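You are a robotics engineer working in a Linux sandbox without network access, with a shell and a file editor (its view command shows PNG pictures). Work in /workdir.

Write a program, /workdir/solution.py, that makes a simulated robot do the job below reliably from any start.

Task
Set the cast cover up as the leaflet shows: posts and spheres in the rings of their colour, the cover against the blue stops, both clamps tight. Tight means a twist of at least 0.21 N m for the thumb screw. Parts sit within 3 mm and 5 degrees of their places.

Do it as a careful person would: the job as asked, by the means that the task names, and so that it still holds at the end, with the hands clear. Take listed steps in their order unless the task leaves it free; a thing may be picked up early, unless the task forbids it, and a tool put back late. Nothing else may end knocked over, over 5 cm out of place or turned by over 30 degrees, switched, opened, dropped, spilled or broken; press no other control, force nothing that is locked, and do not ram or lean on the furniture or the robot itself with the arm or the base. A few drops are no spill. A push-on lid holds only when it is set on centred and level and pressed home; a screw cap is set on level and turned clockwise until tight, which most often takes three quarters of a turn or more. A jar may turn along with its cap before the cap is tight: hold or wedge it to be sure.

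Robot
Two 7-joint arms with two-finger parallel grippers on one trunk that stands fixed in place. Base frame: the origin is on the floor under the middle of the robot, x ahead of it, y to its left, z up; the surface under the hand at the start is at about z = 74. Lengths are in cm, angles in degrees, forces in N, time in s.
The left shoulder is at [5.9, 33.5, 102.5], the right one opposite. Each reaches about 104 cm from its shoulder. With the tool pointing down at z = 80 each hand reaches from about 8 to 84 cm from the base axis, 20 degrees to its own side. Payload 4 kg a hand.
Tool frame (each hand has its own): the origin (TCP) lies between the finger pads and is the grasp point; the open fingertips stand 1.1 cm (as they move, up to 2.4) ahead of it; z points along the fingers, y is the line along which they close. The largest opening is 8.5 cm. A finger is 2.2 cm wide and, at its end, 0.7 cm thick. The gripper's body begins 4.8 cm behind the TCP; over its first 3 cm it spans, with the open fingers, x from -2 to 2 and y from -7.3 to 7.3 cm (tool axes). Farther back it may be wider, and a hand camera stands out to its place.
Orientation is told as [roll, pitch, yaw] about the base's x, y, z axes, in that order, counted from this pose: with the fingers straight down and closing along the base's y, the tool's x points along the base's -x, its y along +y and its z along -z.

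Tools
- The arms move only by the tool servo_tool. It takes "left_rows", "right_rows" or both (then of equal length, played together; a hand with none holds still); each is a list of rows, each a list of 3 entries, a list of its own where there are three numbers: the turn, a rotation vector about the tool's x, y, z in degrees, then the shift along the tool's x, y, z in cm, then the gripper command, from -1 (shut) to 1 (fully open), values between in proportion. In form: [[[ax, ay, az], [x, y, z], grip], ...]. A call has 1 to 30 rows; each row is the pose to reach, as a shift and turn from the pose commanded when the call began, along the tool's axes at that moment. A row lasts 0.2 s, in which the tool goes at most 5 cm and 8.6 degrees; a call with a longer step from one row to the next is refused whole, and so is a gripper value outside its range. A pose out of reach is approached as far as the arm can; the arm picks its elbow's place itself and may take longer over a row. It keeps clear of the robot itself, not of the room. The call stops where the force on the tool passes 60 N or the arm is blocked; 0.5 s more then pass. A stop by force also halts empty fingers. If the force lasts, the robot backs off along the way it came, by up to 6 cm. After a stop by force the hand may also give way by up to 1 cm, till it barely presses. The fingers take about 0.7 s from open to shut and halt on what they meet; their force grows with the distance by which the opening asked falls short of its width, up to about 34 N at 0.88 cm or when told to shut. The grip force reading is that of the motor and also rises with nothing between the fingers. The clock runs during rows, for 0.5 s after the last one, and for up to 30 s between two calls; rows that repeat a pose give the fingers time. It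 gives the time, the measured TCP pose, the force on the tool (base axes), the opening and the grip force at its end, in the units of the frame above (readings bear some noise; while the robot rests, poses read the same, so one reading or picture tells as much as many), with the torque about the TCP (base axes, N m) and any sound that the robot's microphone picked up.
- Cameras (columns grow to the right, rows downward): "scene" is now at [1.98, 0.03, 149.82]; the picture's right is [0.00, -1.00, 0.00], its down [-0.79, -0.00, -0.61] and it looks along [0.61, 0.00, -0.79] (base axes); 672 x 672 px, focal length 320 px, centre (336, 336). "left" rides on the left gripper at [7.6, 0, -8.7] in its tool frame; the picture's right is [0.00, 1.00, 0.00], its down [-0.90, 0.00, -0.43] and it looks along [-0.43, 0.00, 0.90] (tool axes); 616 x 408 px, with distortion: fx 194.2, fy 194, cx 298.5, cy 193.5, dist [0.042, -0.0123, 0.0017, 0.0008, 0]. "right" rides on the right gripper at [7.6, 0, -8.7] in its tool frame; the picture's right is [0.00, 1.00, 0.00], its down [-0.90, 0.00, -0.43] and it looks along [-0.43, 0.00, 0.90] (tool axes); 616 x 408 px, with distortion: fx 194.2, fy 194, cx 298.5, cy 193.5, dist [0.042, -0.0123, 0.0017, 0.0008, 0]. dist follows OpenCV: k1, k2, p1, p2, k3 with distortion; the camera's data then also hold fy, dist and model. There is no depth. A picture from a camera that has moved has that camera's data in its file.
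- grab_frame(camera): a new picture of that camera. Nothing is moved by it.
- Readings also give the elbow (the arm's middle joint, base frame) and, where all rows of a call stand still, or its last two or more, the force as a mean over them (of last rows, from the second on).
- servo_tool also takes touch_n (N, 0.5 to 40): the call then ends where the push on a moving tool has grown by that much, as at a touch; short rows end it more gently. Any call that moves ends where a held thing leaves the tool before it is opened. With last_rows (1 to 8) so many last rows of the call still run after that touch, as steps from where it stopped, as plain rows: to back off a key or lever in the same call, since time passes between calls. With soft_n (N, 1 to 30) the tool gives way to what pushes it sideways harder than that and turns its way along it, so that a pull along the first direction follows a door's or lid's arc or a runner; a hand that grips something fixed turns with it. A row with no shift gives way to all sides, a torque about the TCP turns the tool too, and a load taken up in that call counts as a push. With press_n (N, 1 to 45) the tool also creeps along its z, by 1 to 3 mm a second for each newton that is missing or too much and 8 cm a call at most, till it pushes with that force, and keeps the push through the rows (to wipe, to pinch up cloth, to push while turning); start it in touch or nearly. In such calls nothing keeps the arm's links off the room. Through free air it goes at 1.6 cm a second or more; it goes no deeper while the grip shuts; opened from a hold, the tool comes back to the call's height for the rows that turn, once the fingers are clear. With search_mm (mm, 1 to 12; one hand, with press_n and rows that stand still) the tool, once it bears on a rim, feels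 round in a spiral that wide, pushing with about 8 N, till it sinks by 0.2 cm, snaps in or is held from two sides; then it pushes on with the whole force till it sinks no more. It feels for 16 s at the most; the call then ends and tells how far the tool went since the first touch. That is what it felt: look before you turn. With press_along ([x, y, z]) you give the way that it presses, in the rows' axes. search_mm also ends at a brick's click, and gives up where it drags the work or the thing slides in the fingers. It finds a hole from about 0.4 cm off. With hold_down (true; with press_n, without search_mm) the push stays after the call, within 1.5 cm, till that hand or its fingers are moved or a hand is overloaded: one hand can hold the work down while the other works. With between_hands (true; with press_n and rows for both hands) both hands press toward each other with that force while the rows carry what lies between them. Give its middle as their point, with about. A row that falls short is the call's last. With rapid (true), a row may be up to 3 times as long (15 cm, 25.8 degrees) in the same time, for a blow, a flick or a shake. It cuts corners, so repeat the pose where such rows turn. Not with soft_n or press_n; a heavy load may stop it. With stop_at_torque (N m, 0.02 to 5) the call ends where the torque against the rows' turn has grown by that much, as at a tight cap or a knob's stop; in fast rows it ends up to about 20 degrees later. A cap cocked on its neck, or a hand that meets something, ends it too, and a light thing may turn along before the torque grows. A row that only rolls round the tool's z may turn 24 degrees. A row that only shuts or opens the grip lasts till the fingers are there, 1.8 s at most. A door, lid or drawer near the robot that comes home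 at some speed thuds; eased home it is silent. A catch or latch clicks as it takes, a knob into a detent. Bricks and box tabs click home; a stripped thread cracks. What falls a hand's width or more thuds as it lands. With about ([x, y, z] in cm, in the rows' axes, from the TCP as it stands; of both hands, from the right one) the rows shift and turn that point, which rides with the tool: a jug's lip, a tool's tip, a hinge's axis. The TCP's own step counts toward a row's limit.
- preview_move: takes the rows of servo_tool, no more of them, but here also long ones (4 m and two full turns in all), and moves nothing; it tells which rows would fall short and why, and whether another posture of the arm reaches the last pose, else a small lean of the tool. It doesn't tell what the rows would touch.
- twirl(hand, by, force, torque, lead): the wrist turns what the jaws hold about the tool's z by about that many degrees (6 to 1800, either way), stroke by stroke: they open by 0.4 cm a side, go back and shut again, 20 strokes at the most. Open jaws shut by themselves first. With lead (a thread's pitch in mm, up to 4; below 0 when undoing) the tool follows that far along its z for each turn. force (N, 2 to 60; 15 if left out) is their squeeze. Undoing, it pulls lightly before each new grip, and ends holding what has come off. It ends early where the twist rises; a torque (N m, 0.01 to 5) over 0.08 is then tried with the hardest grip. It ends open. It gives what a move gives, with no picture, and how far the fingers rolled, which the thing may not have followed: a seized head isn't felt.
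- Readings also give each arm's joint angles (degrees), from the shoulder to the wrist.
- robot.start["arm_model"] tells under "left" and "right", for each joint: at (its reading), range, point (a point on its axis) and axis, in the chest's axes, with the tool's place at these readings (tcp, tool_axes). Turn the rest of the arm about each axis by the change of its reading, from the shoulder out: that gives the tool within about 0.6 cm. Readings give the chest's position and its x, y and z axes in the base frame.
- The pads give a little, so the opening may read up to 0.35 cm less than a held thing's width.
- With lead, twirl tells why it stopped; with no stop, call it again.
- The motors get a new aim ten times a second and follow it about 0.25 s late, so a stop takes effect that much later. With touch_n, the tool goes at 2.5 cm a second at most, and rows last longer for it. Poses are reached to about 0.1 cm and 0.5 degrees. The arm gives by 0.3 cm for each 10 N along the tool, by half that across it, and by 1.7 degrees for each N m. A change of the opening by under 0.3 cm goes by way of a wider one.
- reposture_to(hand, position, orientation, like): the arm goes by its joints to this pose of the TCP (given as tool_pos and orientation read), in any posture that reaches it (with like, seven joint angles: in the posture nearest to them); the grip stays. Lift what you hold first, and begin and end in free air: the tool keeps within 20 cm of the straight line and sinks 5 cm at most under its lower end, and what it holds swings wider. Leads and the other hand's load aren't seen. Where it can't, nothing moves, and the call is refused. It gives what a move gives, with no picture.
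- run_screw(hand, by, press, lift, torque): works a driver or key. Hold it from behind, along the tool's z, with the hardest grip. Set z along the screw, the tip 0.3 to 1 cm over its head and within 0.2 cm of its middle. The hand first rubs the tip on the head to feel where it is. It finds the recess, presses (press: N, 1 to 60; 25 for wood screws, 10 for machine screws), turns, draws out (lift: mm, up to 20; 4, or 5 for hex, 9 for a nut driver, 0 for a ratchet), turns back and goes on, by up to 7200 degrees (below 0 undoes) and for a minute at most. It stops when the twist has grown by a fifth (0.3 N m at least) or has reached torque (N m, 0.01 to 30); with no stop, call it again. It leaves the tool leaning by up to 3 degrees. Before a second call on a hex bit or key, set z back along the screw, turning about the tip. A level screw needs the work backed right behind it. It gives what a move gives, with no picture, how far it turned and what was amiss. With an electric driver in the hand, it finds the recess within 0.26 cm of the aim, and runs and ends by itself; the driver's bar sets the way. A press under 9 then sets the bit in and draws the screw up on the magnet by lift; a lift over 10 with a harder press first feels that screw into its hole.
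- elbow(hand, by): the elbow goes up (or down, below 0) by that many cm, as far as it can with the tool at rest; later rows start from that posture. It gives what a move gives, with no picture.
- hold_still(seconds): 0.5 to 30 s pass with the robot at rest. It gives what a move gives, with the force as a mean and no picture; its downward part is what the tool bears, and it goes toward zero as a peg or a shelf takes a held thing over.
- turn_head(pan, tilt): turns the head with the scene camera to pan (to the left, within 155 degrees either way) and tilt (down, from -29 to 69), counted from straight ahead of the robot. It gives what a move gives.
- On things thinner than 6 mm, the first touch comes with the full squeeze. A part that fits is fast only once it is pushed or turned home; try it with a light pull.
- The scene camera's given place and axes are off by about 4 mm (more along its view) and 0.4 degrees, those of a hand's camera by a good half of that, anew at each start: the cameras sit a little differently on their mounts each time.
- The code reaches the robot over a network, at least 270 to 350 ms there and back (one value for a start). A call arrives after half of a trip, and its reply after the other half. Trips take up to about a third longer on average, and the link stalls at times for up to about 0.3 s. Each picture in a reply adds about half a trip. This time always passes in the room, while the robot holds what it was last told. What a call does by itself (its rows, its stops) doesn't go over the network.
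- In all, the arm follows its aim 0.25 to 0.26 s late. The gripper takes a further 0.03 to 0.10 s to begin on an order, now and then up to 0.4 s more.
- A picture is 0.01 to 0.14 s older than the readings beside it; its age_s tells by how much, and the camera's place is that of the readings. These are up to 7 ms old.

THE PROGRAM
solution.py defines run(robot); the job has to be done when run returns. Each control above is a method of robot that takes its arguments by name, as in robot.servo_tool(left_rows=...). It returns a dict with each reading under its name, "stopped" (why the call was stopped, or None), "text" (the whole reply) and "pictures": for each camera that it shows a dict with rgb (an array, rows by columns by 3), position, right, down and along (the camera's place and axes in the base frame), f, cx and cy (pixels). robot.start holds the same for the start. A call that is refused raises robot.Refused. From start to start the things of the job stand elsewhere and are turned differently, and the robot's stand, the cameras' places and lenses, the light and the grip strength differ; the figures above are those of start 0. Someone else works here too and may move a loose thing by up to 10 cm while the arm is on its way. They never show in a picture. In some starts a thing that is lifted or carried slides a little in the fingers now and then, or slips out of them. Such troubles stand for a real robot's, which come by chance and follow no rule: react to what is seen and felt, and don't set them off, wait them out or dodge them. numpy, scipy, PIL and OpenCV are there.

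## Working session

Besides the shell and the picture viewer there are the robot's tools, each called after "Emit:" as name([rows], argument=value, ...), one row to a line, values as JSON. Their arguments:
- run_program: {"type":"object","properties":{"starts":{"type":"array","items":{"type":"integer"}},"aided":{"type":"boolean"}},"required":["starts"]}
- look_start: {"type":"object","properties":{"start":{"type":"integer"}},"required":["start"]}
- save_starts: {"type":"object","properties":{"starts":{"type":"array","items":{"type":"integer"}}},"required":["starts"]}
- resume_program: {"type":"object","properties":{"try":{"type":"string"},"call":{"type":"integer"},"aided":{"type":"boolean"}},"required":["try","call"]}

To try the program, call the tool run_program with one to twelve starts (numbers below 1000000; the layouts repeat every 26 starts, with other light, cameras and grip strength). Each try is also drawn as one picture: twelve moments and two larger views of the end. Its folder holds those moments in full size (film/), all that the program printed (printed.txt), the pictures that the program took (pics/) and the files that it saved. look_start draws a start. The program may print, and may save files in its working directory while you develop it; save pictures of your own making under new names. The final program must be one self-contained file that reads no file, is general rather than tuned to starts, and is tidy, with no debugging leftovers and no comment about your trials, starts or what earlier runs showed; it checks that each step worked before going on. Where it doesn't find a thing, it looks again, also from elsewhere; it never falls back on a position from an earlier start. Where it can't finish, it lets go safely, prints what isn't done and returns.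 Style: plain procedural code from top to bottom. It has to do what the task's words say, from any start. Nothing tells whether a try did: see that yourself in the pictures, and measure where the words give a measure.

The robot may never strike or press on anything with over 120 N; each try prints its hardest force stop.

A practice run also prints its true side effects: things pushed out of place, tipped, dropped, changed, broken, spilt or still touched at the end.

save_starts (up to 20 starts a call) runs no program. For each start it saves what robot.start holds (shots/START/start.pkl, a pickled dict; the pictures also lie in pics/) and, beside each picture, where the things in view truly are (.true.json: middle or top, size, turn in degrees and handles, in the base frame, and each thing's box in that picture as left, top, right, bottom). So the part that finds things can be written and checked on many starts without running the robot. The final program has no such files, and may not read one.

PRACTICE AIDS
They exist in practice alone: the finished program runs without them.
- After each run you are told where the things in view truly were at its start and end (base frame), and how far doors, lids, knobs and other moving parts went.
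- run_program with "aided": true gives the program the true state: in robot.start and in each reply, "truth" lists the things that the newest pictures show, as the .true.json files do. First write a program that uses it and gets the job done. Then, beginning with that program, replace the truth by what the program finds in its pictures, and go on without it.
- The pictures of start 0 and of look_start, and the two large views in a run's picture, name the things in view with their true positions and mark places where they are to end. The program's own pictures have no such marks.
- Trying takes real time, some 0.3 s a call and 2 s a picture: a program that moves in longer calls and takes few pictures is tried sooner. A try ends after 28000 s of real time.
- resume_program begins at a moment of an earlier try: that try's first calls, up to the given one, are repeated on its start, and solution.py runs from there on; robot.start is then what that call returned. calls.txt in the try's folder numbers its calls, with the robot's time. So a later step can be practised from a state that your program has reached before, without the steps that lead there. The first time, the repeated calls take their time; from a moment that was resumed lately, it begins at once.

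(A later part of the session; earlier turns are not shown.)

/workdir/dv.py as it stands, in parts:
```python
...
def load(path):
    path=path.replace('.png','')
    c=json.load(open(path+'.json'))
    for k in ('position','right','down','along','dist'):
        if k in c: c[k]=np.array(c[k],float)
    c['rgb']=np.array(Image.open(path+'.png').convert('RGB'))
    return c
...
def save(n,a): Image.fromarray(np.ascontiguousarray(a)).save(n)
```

```bash
cd /workdir; d=$(ls -d runs/* | tail -1); cat $d/printed.txt | cut -c1-200
```

```text
shut t 11.8 left [30.43, 15.66, 78.59] [0.0, 0.0, 0.0] F [-1.0, -0.4, 0.3] T [0.0, -0.01, -0.01] w 1.94 40.7 J [18.5, 30.9, -21.9, 132.6, 31.7, 21.4, 112.5] None
A [-0.03 -0.    1.46] dt 2.3 [-0.02  0.04  0.02] F [-2.8, -2.1, 9.6]  []
A [ 0.15 -0.06  1.58] dt 2.7 [ 0.   -0.01  0.02] F [-2.2, 0.7, 2.1] and): the force on the tool changed by []
A [-0.02  0.27  1.48] dt 2.3 [-0.06  0.06  0.02] F [-1.7, -1.4, 9.4]  []
A [-0.29  0.03  1.59] dt 2.3 [-0.06  0.01  0.01] F [3.1, 0.5, 3.5]  []
   TRUTH ('standoff', [42.8, 10.0, 78.2], 0, 9.0)
B [ 0.03 -0.    1.6 ] dt 2.3 [-0.02 -0.01  0.02] F [-1.2, 0.8, 7.9]  []
B [0.16 0.03 1.57] dt 2.3 [ 0.01 -0.01  0.04] F [-3.3, 2.4, 8.2]  []
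B [0.03 0.1  1.63] dt 2.3 [0.   0.04 0.01] F [-3.0, -1.8, 6.3]  []
B [-0.32  0.03  1.59] dt 2.4 [-0.09  0.01  0.02] F [1.6, 1.9, 6.4]  []
   TRUTH ('standoff', [42.8, 10.0, 78.2], 0, 9.0)
C [ 0.04 -0.07  1.62] dt 2.4 [ 0.02 -0.02  0.  ] F [-2.2, 2.2, 8.1]  []
C [ 0.15 -0.03  1.54] dt 2.5 [0.   0.01 0.  ] F [-3.7, 1.0, 12.1]  []
C [0.05 0.19 1.63] dt 2.4 [-0.02  0.05  0.01] F [-3.9, -1.3, 11.6]  []
C [-0.33  0.04  1.61] dt 2.6 [-0.3   0.01  1.3 ] F [-1.1, 1.4, 8.1]  []
   TRUTH ('standoff', [42.7, 10.0, 78.0], 1, 9.0)
shut t 127.4 right [33.0, -15.99, 80.97] [0.0, 0.1, -0.2] F [0.0, -0.6, 0.8] T [0.02, 0.04, -0.02] w 2.5 40.9 J [-2.9, 35.9, -48.3, 127.4, 46.9, 36.7, 99.8] None
A [-0.05 -0.07  1.67] dt 2.3 [ 0.05 -0.01  0.02] F [-2.2, -2.8, 5.9]  []
A [ 0.19 -0.    1.6 ] dt 2.2 [ 0.1  -0.01  0.01] F [-1.6, -3.2, 7.1]  []
A [0.02 0.27 1.58] dt 1.8 [0.05 0.29 1.3 ] F [-0.8, -0.4, 1.0] hand): the force on the tool changed b []
A [-0.26 -0.01  1.54] dt 1.8 [-0.18  0.02  1.28] F [-0.7, 0.4, -0.4] hand): the force on the tool changed b []
   TRUTH ('datum sphere', [38.7, -5.9, 79.9], 4, -115.0)
B [-0.03  0.04  1.58] dt 1.7 [0.17 0.05 1.24] F [0.4, 0.2, 1.2] hand): the force on the tool changed b []
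B [0.12 0.03 1.58] dt 1.7 [0.24 0.08 1.24] F [0.0, -0.1, 0.2] hand): the force on the tool changed b []
B [-0.06  0.2   1.56] dt 1.7 [-0.01  0.27  1.27] F [-0.6, 0.1, 1.2] hand): the force on the tool changed b []
B [-0.35 -0.03  1.6 ] dt 1.8 [-0.3  -0.02  1.22] F [0.1, -0.8, 0.9] hand): the force on the tool changed b []
   TRUTH ('datum sphere', [38.3, -5.9, 80.0], 12, -114.0)
C [0.   0.04 1.65] dt 2.5 [0.12 0.04 1.21] F [0.6, -1.9, 10.6]  []
C [ 0.11 -0.    1.64] dt 2.5 [ 0.28 -0.02  1.14] F [1.2, -1.7, 11.2]  []
C [-0.03  0.17  1.61] dt 2.6 [0.11 0.22 1.11] F [1.8, -1.9, 9.8]  []
C [-0.26 -0.06  1.58] dt 2.4 [-0.08 -0.06  1.06] F [1.8, -0.6, 8.8]  []
   TRUTH ('datum sphere', [38.0, -6.1, 79.5], 21, -113.0)
[-0.26  0.31 -0.7 ] [-0.21  0.21 -0.76] [-0.1   0.01  0.02] [ 0.07 -0.    0.04] [ 0.06 -0.    0.04] [-0.1  0.1  0.6]
[-0.28  0.5  -0.76] [-0.28  0.32 -0.77] [-0.04  0.04  0.06] [-0.05  0.05 -0.07] [ 0.05 -0.05  0.05] [-0.3  0.2  0.2]
[-0.06  0.27 -0.55] [-0.07  0.26 -0.63] [-0.01 -0.03 -0.  ] [ 0.   -0.01 -0.02] [ 0.   -0.01 -0.01] [-0.3  0.2  0.5]
[-0.46  0.18 -0.5 ] [-0.33  0.1  -0.7 ] [-0.05  0.08  0.05] [ 0.06 -0.02  0.04] [ 0.03 -0.03 -0.04] [-0.2  0.1  0.3]
[ 0.06  0.11 -0.63] [-0.08  0.2  -0.64] [-0.01 -0.01  0.03] [-0.01 -0.01  0.02] [-0.01 -0.01  0.02] [-0.2  0.2  0.1]
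[-0.36  0.42 -0.74] [-0.33  0.24 -0.76] [-0.1   0.01  0.08] [-0.    0.   -0.06] [-0.01  0.03  0.06] [-0.1  0.   0.3]
[-0.13  0.33 -0.52] [-0.18  0.15 -0.62] [-0.01  0.07  0.02] [-0.02 -0.03 -0.  ] [-0.03 -0.03 -0.  ] [-0.1  0.4  0.4]
[-0.22  0.11 -0.78] [-0.21  0.2  -0.63] [ 0.06 -0.03  0.01] [ 0.05  0.08 -0.02] [-0.07 -0.04 -0.03] [-0.2  0.2  0.5]
........................................................................................................................................................................................................
```

```bash
cd /workdir; ls; cat lib0.py; cat dv.py; cat pf.py; cat cal.py; cat e2.py
```

```text
PL.pkl
alls.pkl
cal.py
dv.py
e1.py
e2.py
e3.py
e4.py
e5.py
gs.py
gs2.py
lib0.py
mont.py
pf.py
pics
runs
sheet.py
shots
solution.py
start0
tab.py
v
import numpy as np, cv2, pickle, time
from scipy.spatial.transform import Rotation as Rot
R0=np.diag([-1.,1.,-1.])
S={}
def ori(rpy): return Rot.from_euler('xyz',rpy,degrees=True).as_matrix()@R0
def note(r):
    S['r']=r; return r
def pose(h):
    r=S['r']; return np.array(r[h+'_tool_pos'],float),ori(r[h+'_orientation'])
def rows_to(h,p,R,g,step=4.5,turn=8.):
    p0,Ra=S['c'+h]
    d=Ra.T@(np.array(p,float)-p0); w=Rot.from_matrix(Ra.T@R).as_rotvec(degrees=True)
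    n=int(max(1,np.ceil(np.linalg.norm(d)/step),np.ceil(np.linalg.norm(w)/turn)))
    return [[(w*k/n).tolist(),(d*k/n).tolist(),g] for k in range(1,n+1)]
def move(h,p,R,g=None,step=4.5,turn=8.,hold=0,**kw):
    if g is None: g=S.get('g'+h,1.0)
    S['g'+h]=g
    while True:
        rows=rows_to(h,p,R,g,step,turn); rows+=[rows[-1]]*hold
        r=note(S['robot'].servo_tool(**{h+'_rows':rows[:30]},**kw))
        p0,Ra=S['c'+h]; l=rows[:30][-1]
        S['c'+h]=(p0+Ra@l[1],Ra@Rot.from_rotvec(l[0],degrees=True).as_matrix())
        if r['stopped']: S['c'+h]=pose(h)
        if len(rows)<=30 or r['stopped']: return r
def grip(h,w):
    g=float(np.clip(w/8.5*2-1,-1,1)); S['g'+h]=g
    return note(S['robot'].servo_tool(**{h+'_rows':[[[0,0,0],[0,0,0],g]]}))
def pic(c):
    r=note(S['robot'].grab_frame(camera=c)) if 0 else S['robot'].grab_frame(camera=c)
    S['rp']=r
    return r['pictures'][c]
def init(robot):
    S['robot']=robot; note(robot.start)
    for h in ('left','right'): S['c'+h]=pose(h)
def still(t=0.5): return note(S['robot'].hold_still(seconds=t))
def show(h,tag=''):
    r=S['r']; print(tag,'t',r['clock'],h,r[h+'_tool_pos'],r[h+'_orientation'],'F',r[h+'_wrist_force'],'T',r[h+'_torque'],'w',r[h+'_width'],r[h+'_gripper_force'],'J',r[h+'_joint angles'],r['stopped'])
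OUT=[]
def shot(h,tag=''):
    p=pic(h); p['hand']=h; p['tag']=tag; p['r']={k:v for k,v in S['r'].items() if k not in('pictures','truth')}; p['truth']=S['rp'].get('truth'); OUT.append(p); return p
def goto(h,p,R,**kw):
    r=move(h,p,R,hold=1,**kw); p=np.array(p,float)
    for i in range(2):
        e=p-pose(h)[0]
        if np.linalg.norm(e)<0.08 or r['stopped']: break
        r=move(h,S['c'+h][0]+e,R,hold=1)
    return r
def extra(r): 
    return [l for l in r['text'].split('\n') if not l.startswith(('left_','right_','chest','head','clock','left joints','right joints'))]
def truth(name,near):
    t=[t for t in (S['rp'].get('truth') or []) if t['name']==name]
    t=min(t,key=lambda t:np.linalg.norm(np.array(t['centre'][:2])-near[:2]),default=None)
    print('   TRUTH',t and (t['name'],t['centre'],t['tilt'],t['yaw']))
import json,numpy as np,cv2,pickle,glob
from PIL import Image
def load(path):
    path=path.replace('.png','')
    c=json.load(open(path+'.json'))
    for k in ('position','right','down','along','dist'):
        if k in c: c[k]=np.array(c[k],float)
    c['rgb']=np.array(Image.open(path+'.png').convert('RGB'))
    return c
def proj(c,P):
    q=(np.asarray(P,float)-c['position'])@np.stack([c['right'],c['down'],c['along']],1)
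    x,y=q[...,0]/q[...,2],q[...,1]/q[...,2]
    if 'dist' in c:
        k1,k2,p1,p2,k3=c['dist']; r2=x*x+y*y; g=1+r2*(k1+r2*(k2+r2*k3))
        x,y=x*g+2*p1*x*y+p2*(r2+2*x*x),y*g+p1*(r2+2*y*y)+2*p2*x*y
    return np.stack([c['f']*x+c['cx'],c.get('fy',c['f'])*y+c['cy']],-1)
def ray(c,uv):
    K=np.array([[c['f'],0,c['cx']],[0,c.get('fy',c['f']),c['cy']],[0,0,1]])
    n=cv2.undistortPointsIter(np.array(uv,float).reshape(-1,1,2),K,c.get('dist',np.zeros(5)),None,None,(3,30,1e-9)).reshape(-1,2)
    return c['along']+n[:,:1]*c['right']+n[:,1:]*c['down']
def onplane(c,uv,z):
    d=ray(c,uv); return c['position']+d*((z-c['position'][2])/d[:,2:])
def rect(c,o,ex,ey,w,h,res):
    i,j=np.meshgrid((np.arange(w)-w/2)*res,(np.arange(h)-h/2)*res)
    uv=proj(c,np.array(o)+i[...,None]*np.array(ex)+j[...,None]*np.array(ey)).astype(np.float32)
    return cv2.remap(c['rgb'],uv[...,0],uv[...,1],cv2.INTER_CUBIC)
def save(n,a): Image.fromarray(np.ascontiguousarray(a)).save(n)
from dv import *
PITCH=3.9
RINGS={'white':[(2,3),(2,-3),(-2,3),(-2,-3)],'blue':[(-1,2),(2,1),(2,-1)],'gold':[(-1,1),(1,1),(0,-1)],'red':[(0,3),(0,-3)]}
def find_plate(pics):
    res=0.3; xs=np.arange(20,90,res); ys=np.arange(-50,50,res)
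    G=np.stack(np.meshgrid(xs,ys,[75.6],indexing='ij'),-1)[:,:,0]
    maps={k:0 for k in list(RINGS)+['dark']}
    for c in pics:
        uv=proj(c,G).astype(np.float32)
        im=cv2.remap(c['rgb'],uv[...,0],uv[...,1],cv2.INTER_LINEAR,borderValue=(120,120,120)).astype(np.float32)
        r,g,b=im.transpose(2,0,1)
        base=cv2.morphologyEx(im.mean(2),cv2.MORPH_OPEN,np.ones((5,5)))
        dark=np.clip((115-base)/25,0,1)
        th=lambda a:np.clip(cv2.morphologyEx(a,cv2.MORPH_TOPHAT,np.ones((5,5)))/50,0,1)*dark
        for k,a in (('white',im.min(2)),('blue',b-r),('gold',g-b),('red',r-g)): maps[k]=maps[k]+th(a)
    ring=np.exp(-((np.hypot(*np.mgrid[-7:8,-7:8])*res-1.2)/0.25)**2).astype(np.float32); ring/=ring.sum()
    resp={k:cv2.filter2D(maps[k],-1,ring) for k in RINGS}
    best=(0,)
    for yaw in np.arange(-45,45,1.0):
        c,s=np.cos(np.radians(yaw)),np.sin(np.radians(yaw)); tot=0
        for k,l in RINGS.items():
            for i,j in l:
                dx,dy=(c*i-s*j)*PITCH/res,(s*i+c*j)*PITCH/res
                tot=tot+cv2.warpAffine(resp[k],np.float32([[1,0,-dy],[0,1,-dx]]),resp[k].shape[::-1])
        i,j=np.unravel_index(tot.argmax(),tot.shape)
        if tot[i,j]>best[0]: best=(tot[i,j]/1,xs[i],ys[j],yaw)
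    return best
if __name__=='__main__':
    alls=pickle.load(open('alls.pkl','rb'));out=[];PL={}
    for s in range(26):
        p=pickle.load(open(f'shots/{s}/start.pkl','rb'))['pictures']
        b=find_plate([p['scene']]); b2=find_plate(list(p.values())); print(s,np.round(b,1),np.round(b2,1)); PL[s]=b2[1:]
        a=np.radians(b2[3]); ex=np.array([np.cos(a),np.sin(a),0]);ey=np.array([-np.sin(a),np.cos(a),0])
        out.append(rect(p['scene'],np.array([b2[1],b2[2],75.6])+ex*8,-ey,-ex,480,280,0.25))
    pickle.dump(PL,open('PL.pkl','wb'))
    out+= [np.median(out,0).astype(np.uint8),np.mean(out,0).astype(np.uint8)]
    save('v/a.png',np.vstack([np.hstack(out[i:i+4]) for i in range(0,28,4)]))
from dv import *
from pf import RINGS
from scipy.optimize import least_squares
from scipy.spatial.transform import Rotation as Rot
PL=pickle.load(open('PL.pkl','rb'))
def corrected(c,d):
    A=np.stack([c['right'],c['down'],c['along']],1); U,_,V=np.linalg.svd(A); A=U@V
    o=dict(c); o['position']=c['position']+A@d[:3]; A=A@Rot.from_rotvec(d[3:],degrees=True).as_matrix()
    o['right'],o['down'],o['along']=A.T; return o
def ringpos(pl,i,j):
    a=np.radians(pl[3]);c,s=np.cos(a),np.sin(a); p=pl[4]
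    return np.array([pl[0]+p*(c*i-s*j),pl[1]+p*(s*i+c*j),pl[2]])
def measure(c,pl):
    obs=[]
    for k,l in RINGS.items():
        for i,j in l:
            P=ringpos(pl,i,j); q=P-c['position']
            if q@c['along']<0.5*np.linalg.norm(q) or -q[2]<0.6*np.linalg.norm(q): continue
            uv=proj(c,P)
            if not(15<uv[0]<600 and 15<uv[1]<390): continue
            im=rect(c,P,[1,0,0],[0,1,0],90,90,0.05).astype(np.float32); r,g,b=im.transpose(2,0,1)
            a={'white':im.min(2),'blue':b-r,'gold':g-b,'red':r-g}[k]
            rr=np.hypot(*np.mgrid[-32:33,-32:33])*0.05
            T=np.exp(-((rr-1.17)/0.2)**2).astype(np.float32)
            m=cv2.matchTemplate(a,T,cv2.TM_CCOEFF_NORMED); y,x=np.unravel_index(m.argmax(),m.shape)
            if m[y,x]<0.85 or min(x,y)==0 or max(x,y)==m.shape[0]-1: continue
            sp=lambda a,b,c:0.5*(a-c)/(a-2*b+c)
            dx=(x+sp(*m[y,x-1:x+2])+32-45)*0.05; dy=(y+sp(*m[y-1:y+2,x])+32-45)*0.05
            obs.append((i,j,proj(c,P+[dx,dy,0]),m[y,x]))
    return obs
def calib(O,pl,verbose=True):
    x=np.r_[pl,np.zeros(12)]
    for it in range(2):
        D=lambda x,c:x[5:11] if c['hand']=='left' else x[11:17]
        obs=[(c,measure(corrected(c,D(x,c)),x[:5])) for c in O if c['hand']!='scene']
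        obs=[(c,o) for c,o in obs if o]
        def f(x):
            r=[(proj(corrected(c,D(x,c)),np.array([ringpos(x,i,j) for i,j,_,_ in o]))-[u for _,_,u,_ in o]).ravel()/0.25 for c,o in obs]
            return np.r_[np.concatenate(r),x[5:]/np.tile([.25]*3+[.3]*3,2)]
        s=least_squares(f,x,loss='soft_l1'); x=s.x
    r=f(x)[:-12]*0.25
    if verbose:
        print(x.round(3),'rms',r.std().round(3),len(r)//2)
        print('  sd',np.sqrt(np.diag(np.linalg.inv(s.jac.T@s.jac))).round(3))
        k=0;out=[]
        for c,o in obs:
            e=r[k:k+2*len(o)].reshape(-1,2);k+=2*len(o); out.append(f"{c['hand'][0]}{len(o)}:{e.mean(0).round(2)}")
        print('  ',*out)
    return x
if __name__=='__main__':
    np.set_printoptions(suppress=True,linewidth=200)
    for s in range(9):
        O=pickle.load(open(f'runs/006_start{s}/survey.pkl','rb'))
        calib(O,np.array([PL[s][0],PL[s][1],75.6,0,3.9]))
def both(tl,tr):
    a=rows_to('left',*tl,1.0); b=rows_to('right',*tr,1.0); n=max(len(a),len(b))
    def rs(r): 
        l=r[-1]; return [[[x*k/n for x in l[0]],[x*k/n for x in l[1]],1.0] for k in range(1,n+1)]+[l]
    r=note(S['robot'].servo_tool(left_rows=rs(a),right_rows=rs(b)))
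    S['cleft']=tl;S['cright']=tr
    for h,t in (('left',tl),('right',tr)):
        if np.linalg.norm(pose(h)[0]-t[0])>1: print('SHORT',h,t[0],r['text'][:300]); S['c'+h]=pose(h)
def at(cam,rpy):
    R=ori(rpy); return np.array(cam,float)-R@[7.6,0,-8.7],R
def shot(h):
    p=pic(h); p['hand']=h; p['r']={k:v for k,v in S['r'].items() if k not in('pictures','truth')}; p['truth']=S['rp'].get('truth'); OUT.append(p)
OUT=[]
def run(robot):
    init(robot)
    sc,x,y,yaw=find_plate(list(robot.start['pictures'].values()))
    for px,dy,pitch in [(-15,0,0),(-15,22,0),(-1,22,0),(-1,0,0),(12,0,-15),(12,22,-15)]:
        cx=x+px; 
        if cx>62: pitch=-25; cx=min(cx,68)
        both(at([cx,y+11+dy,100],[0,pitch,0]),at([cx,y-36+dy,100],[0,pitch,0]))
        shot('left');shot('right')
    both(at([30,y+45,108],[0,0,0]),at([x-4,y-2,93],[0,0,30]));shot('right')
    both(at([30,y+45,108],[0,0,0]),at([30,y-45,108],[0,0,0]));
    p=pic('scene');p['hand']='scene';p['truth']=S['rp'].get('truth');OUT.append(p)
    both(at([x-4,y+2,93],[0,0,-30]),at([30,y-45,108],[0,0,0]));shot('left')
    pickle.dump(OUT,open('survey.pkl','wb'))
```

View /workdir/start0/pics/000_scene.png

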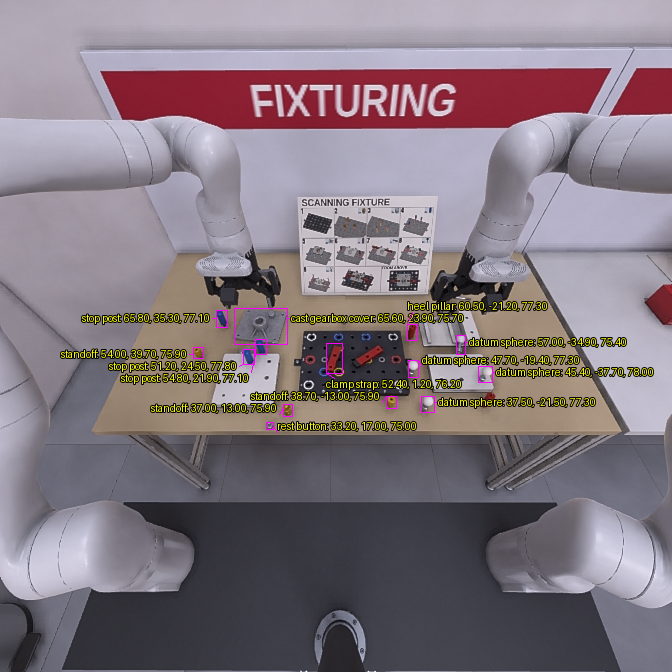

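```bash
cd /workdir; cat sheet.py mont.py; ls runs runs/006_start0 runs/008_start1 runs/007_start1 v; python3 -c "
import pickle
O=pickle.load(open('runs/006_start0/survey.pkl','rb'))
print(len(O), O[0].keys()); print(O[0]['truth'][:3]); print({k:v for k,v in O[0].items() if k not in ('rgb','truth','r')})
s=pickle.load(open('shots/0/start.pkl','rb')); print(s.keys()); print(s['arm_model'])
"
```

```text
import sys
from dv import *
O=pickle.load(open(sys.argv[1],'rb')); idx=eval(sys.argv[2]); cols=int(sys.argv[3]); sc=float(sys.argv[4])
crop=eval(sys.argv[5]) if len(sys.argv)>5 else (0,0,616,408)
ims=[]
for i in idx:
    o=O[i]; a=o['rgb'] if o['hand']!='scene' else cv2.resize(o['rgb'],(616,408))
    a=cv2.resize(a[crop[1]:crop[3],crop[0]:crop[2]],None,fx=sc,fy=sc,interpolation=cv2.INTER_CUBIC); a=np.ascontiguousarray(a[::-1,::-1])
    cv2.putText(a,f"{i} {o['hand']} {o.get('tag','')}",(3,14),0,0.5,(0,255,0),1); ims.append(a)
while len(ims)%cols: ims.append(ims[0]*0)
save('v/a.png',np.vstack([np.hstack(ims[i:i+cols]) for i in range(0,len(ims),cols)]))
import sys
from PIL import Image, ImageDraw
# usage: mont.py out cols scale rot files...
out,cols,sc,rot=sys.argv[1],int(sys.argv[2]),float(sys.argv[3]),int(sys.argv[4])
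fs=sys.argv[5:]
ims=[Image.open(f).convert('RGB').rotate(rot) for f in fs]
w=int(max(i.width for i in ims)*sc);h=int(max(i.height for i in ims)*sc)
o=Image.new('RGB',(w*cols,h*((len(ims)+cols-1)//cols)))
for k,i in enumerate(ims):
    i=i.resize((int(i.width*sc),int(i.height*sc)),Image.LANCZOS)
    ImageDraw.Draw(i).text((3,3),fs[k].split('/')[-1],fill=(255,255,0))
    o.paste(i,(k%cols*w,k//cols*h))
o.save(out)
runs:
003_start3
004_start0
005_start0
006_start0
006_start1
006_start2
006_start3
006_start4
006_start5
006_start6
006_start7
006_start8
007_start1
008_start1
009_start1

runs/006_start0:
calls.txt
film
film.png
pics
printed.txt
solution.py
survey.pkl

runs/007_start1:
calls.txt
film
film.png
out.pkl
pics
printed.txt
solution.py

runs/008_start1:
calls.txt
film
film.png
out.pkl
pics
printed.txt
solution.py

v:
a.png
b.png
c.png
m0.png
m1.png
m2.png
15 dict_keys(['position', 'right', 'down', 'along', 'f', 'cx', 'cy', 'fy', 'dist', 'model', 'age_s', 'rgb', 'hand', 'r', 'truth'])
[{'name': 'standoff', 'centre': [54.0, 39.7, 75.9], 'size': [2.0, 2.0, 3.8], 'yaw': -21.0, 'tilt': 0, 'foot_top_z': [74.0, 77.8]}, {'name': 'rest button', 'centre': [54.7, 27.7, 75.0], 'size': [1.6, 1.6, 2.1], 'yaw': 126.0, 'tilt': 0, 'foot_top_z': [74.0, 76.1]}, {'name': 'standoff', 'centre': [38.7, -13.0, 75.9], 'size': [2.0, 2.0, 3.8], 'yaw': -129.0, 'tilt': 0, 'foot_top_z': [74.0, 77.8]}]
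{'position': array([36.85,  6.8 , 99.9 ]), 'right': array([ 4.e-04,  1.e+00, -5.e-04]), 'down': array([ 9.029e-01, -2.000e-04,  4.297e-01]), 'along': array([ 4.297e-01, -6.000e-04, -9.029e-01]), 'f': 194.2, 'cx': 298.5, 'cy': 193.5, 'fy': 194.0, 'dist': array([ 0.042 , -0.0123,  0.0017,  0.0008,  0.    ]), 'model': 'radial', 'age_s': 0.027, 'hand': 'left'}
dict_keys(['stopped', 'text', 'clock', 'left_tool_pos', 'left_orientation', 'left_wrist_force', 'left_torque', 'left_width', 'left_gripper_force', 'left_joint angles', 'left_elbow', 'right_tool_pos', 'right_orientation', 'right_wrist_force', 'right_torque', 'right_width', 'right_gripper_force', 'right_joint angles', 'right_elbow', 'chest position', 'chest axes', 'head pan, tilt', 'pictures', 'arm_model'])
{'left': {'at': [-12.98, 31.68, -48.59, 84.16, 24.07, 74.99, 142.39], 'range': [[-175.0, 175.0], [-126.0, 126.0], [-175.0, 175.0], [2.0, 145.0], [-175.0, 175.0], [-117.0, 117.0], [-175.0, 175.0]], 'point': [[6.0, 33.0, -12.84], [5.88, 33.52, 0.0], [16.5, 36.63, 17.9], [26.97, 38.6, 36.06], [42.62, 25.82, 30.91], [50.71, 19.56, 28.17], [50.7, 19.55, 11.42]], 'axis': [[0.0, 0.0, -1.0], [-0.2246, 0.9745, 0.0], [0.5118, 0.1179, 0.851], [0.4734, 0.7878, -0.3939], [0.7652, -0.5893, -0.259], [0.6102, 0.7923, 0.0001], [0.0, 0.0001, -1.0]], 'slides': [False, False, False, False, False, False, False], 'tcp': [50.7, 19.55, -2.78], 'tool_axes': [[-1.0, -0.0001, 0.0], [-0.0001, 1.0, 0.0001], [0.0, 0.0001, -1.0]]}, 'right': {'at': [-26.26, 26.93, -54.19, 90.69, 22.46, 73.99, 148.73], 'range': [[-175.0, 175.0], [-126.0, 126.0], [-175.0, 175.0], [2.0, 145.0], [-175.0, 175.0], [-117.0, 117.0], [-175.0, 175.0]], 'point': [[6.0, -33.0, -12.84], [5.76, -33.48, 0.0], [14.02, -38.27, 18.76], [22.32, -41.94, 37.75], [39.2, -31.01, 32.24], [47.89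, -25.71, 29.31], [47.89, -25.69, 12.57]], 'axis': [[0.0, 0.0, 1.0], [0.4424, 0.8968, 0.0], [-0.4061, 0.2003, -0.8916], [-0.3896, 0.8446, 0.3672], [-0.8217, -0.4988, 0.2757], [-0.519, 0.8548, 0.0], [-0.0001, 0.0, 1.0]], 'slides': [False, False, False, False, False, False, False], 'tcp': [47.89, -25.69, -1.64], 'tool_axes': [[-1.0, 0.0001, -0.0001], [0.0001, 1.0, 0.0], [0.0001, 0.0, -1.0]]}}
```

```bash
cd /workdir; python3 -c "
from dv import *
O=pickle.load(open('runs/006_start0/survey.pkl','rb'))
ims=[o['rgb'] for o in O[:12]]
save('v/a.png',np.vstack([np.hstack(ims[i:i+3]) for i in range(0,12,3)]))
"
```

```text
(no output)
```

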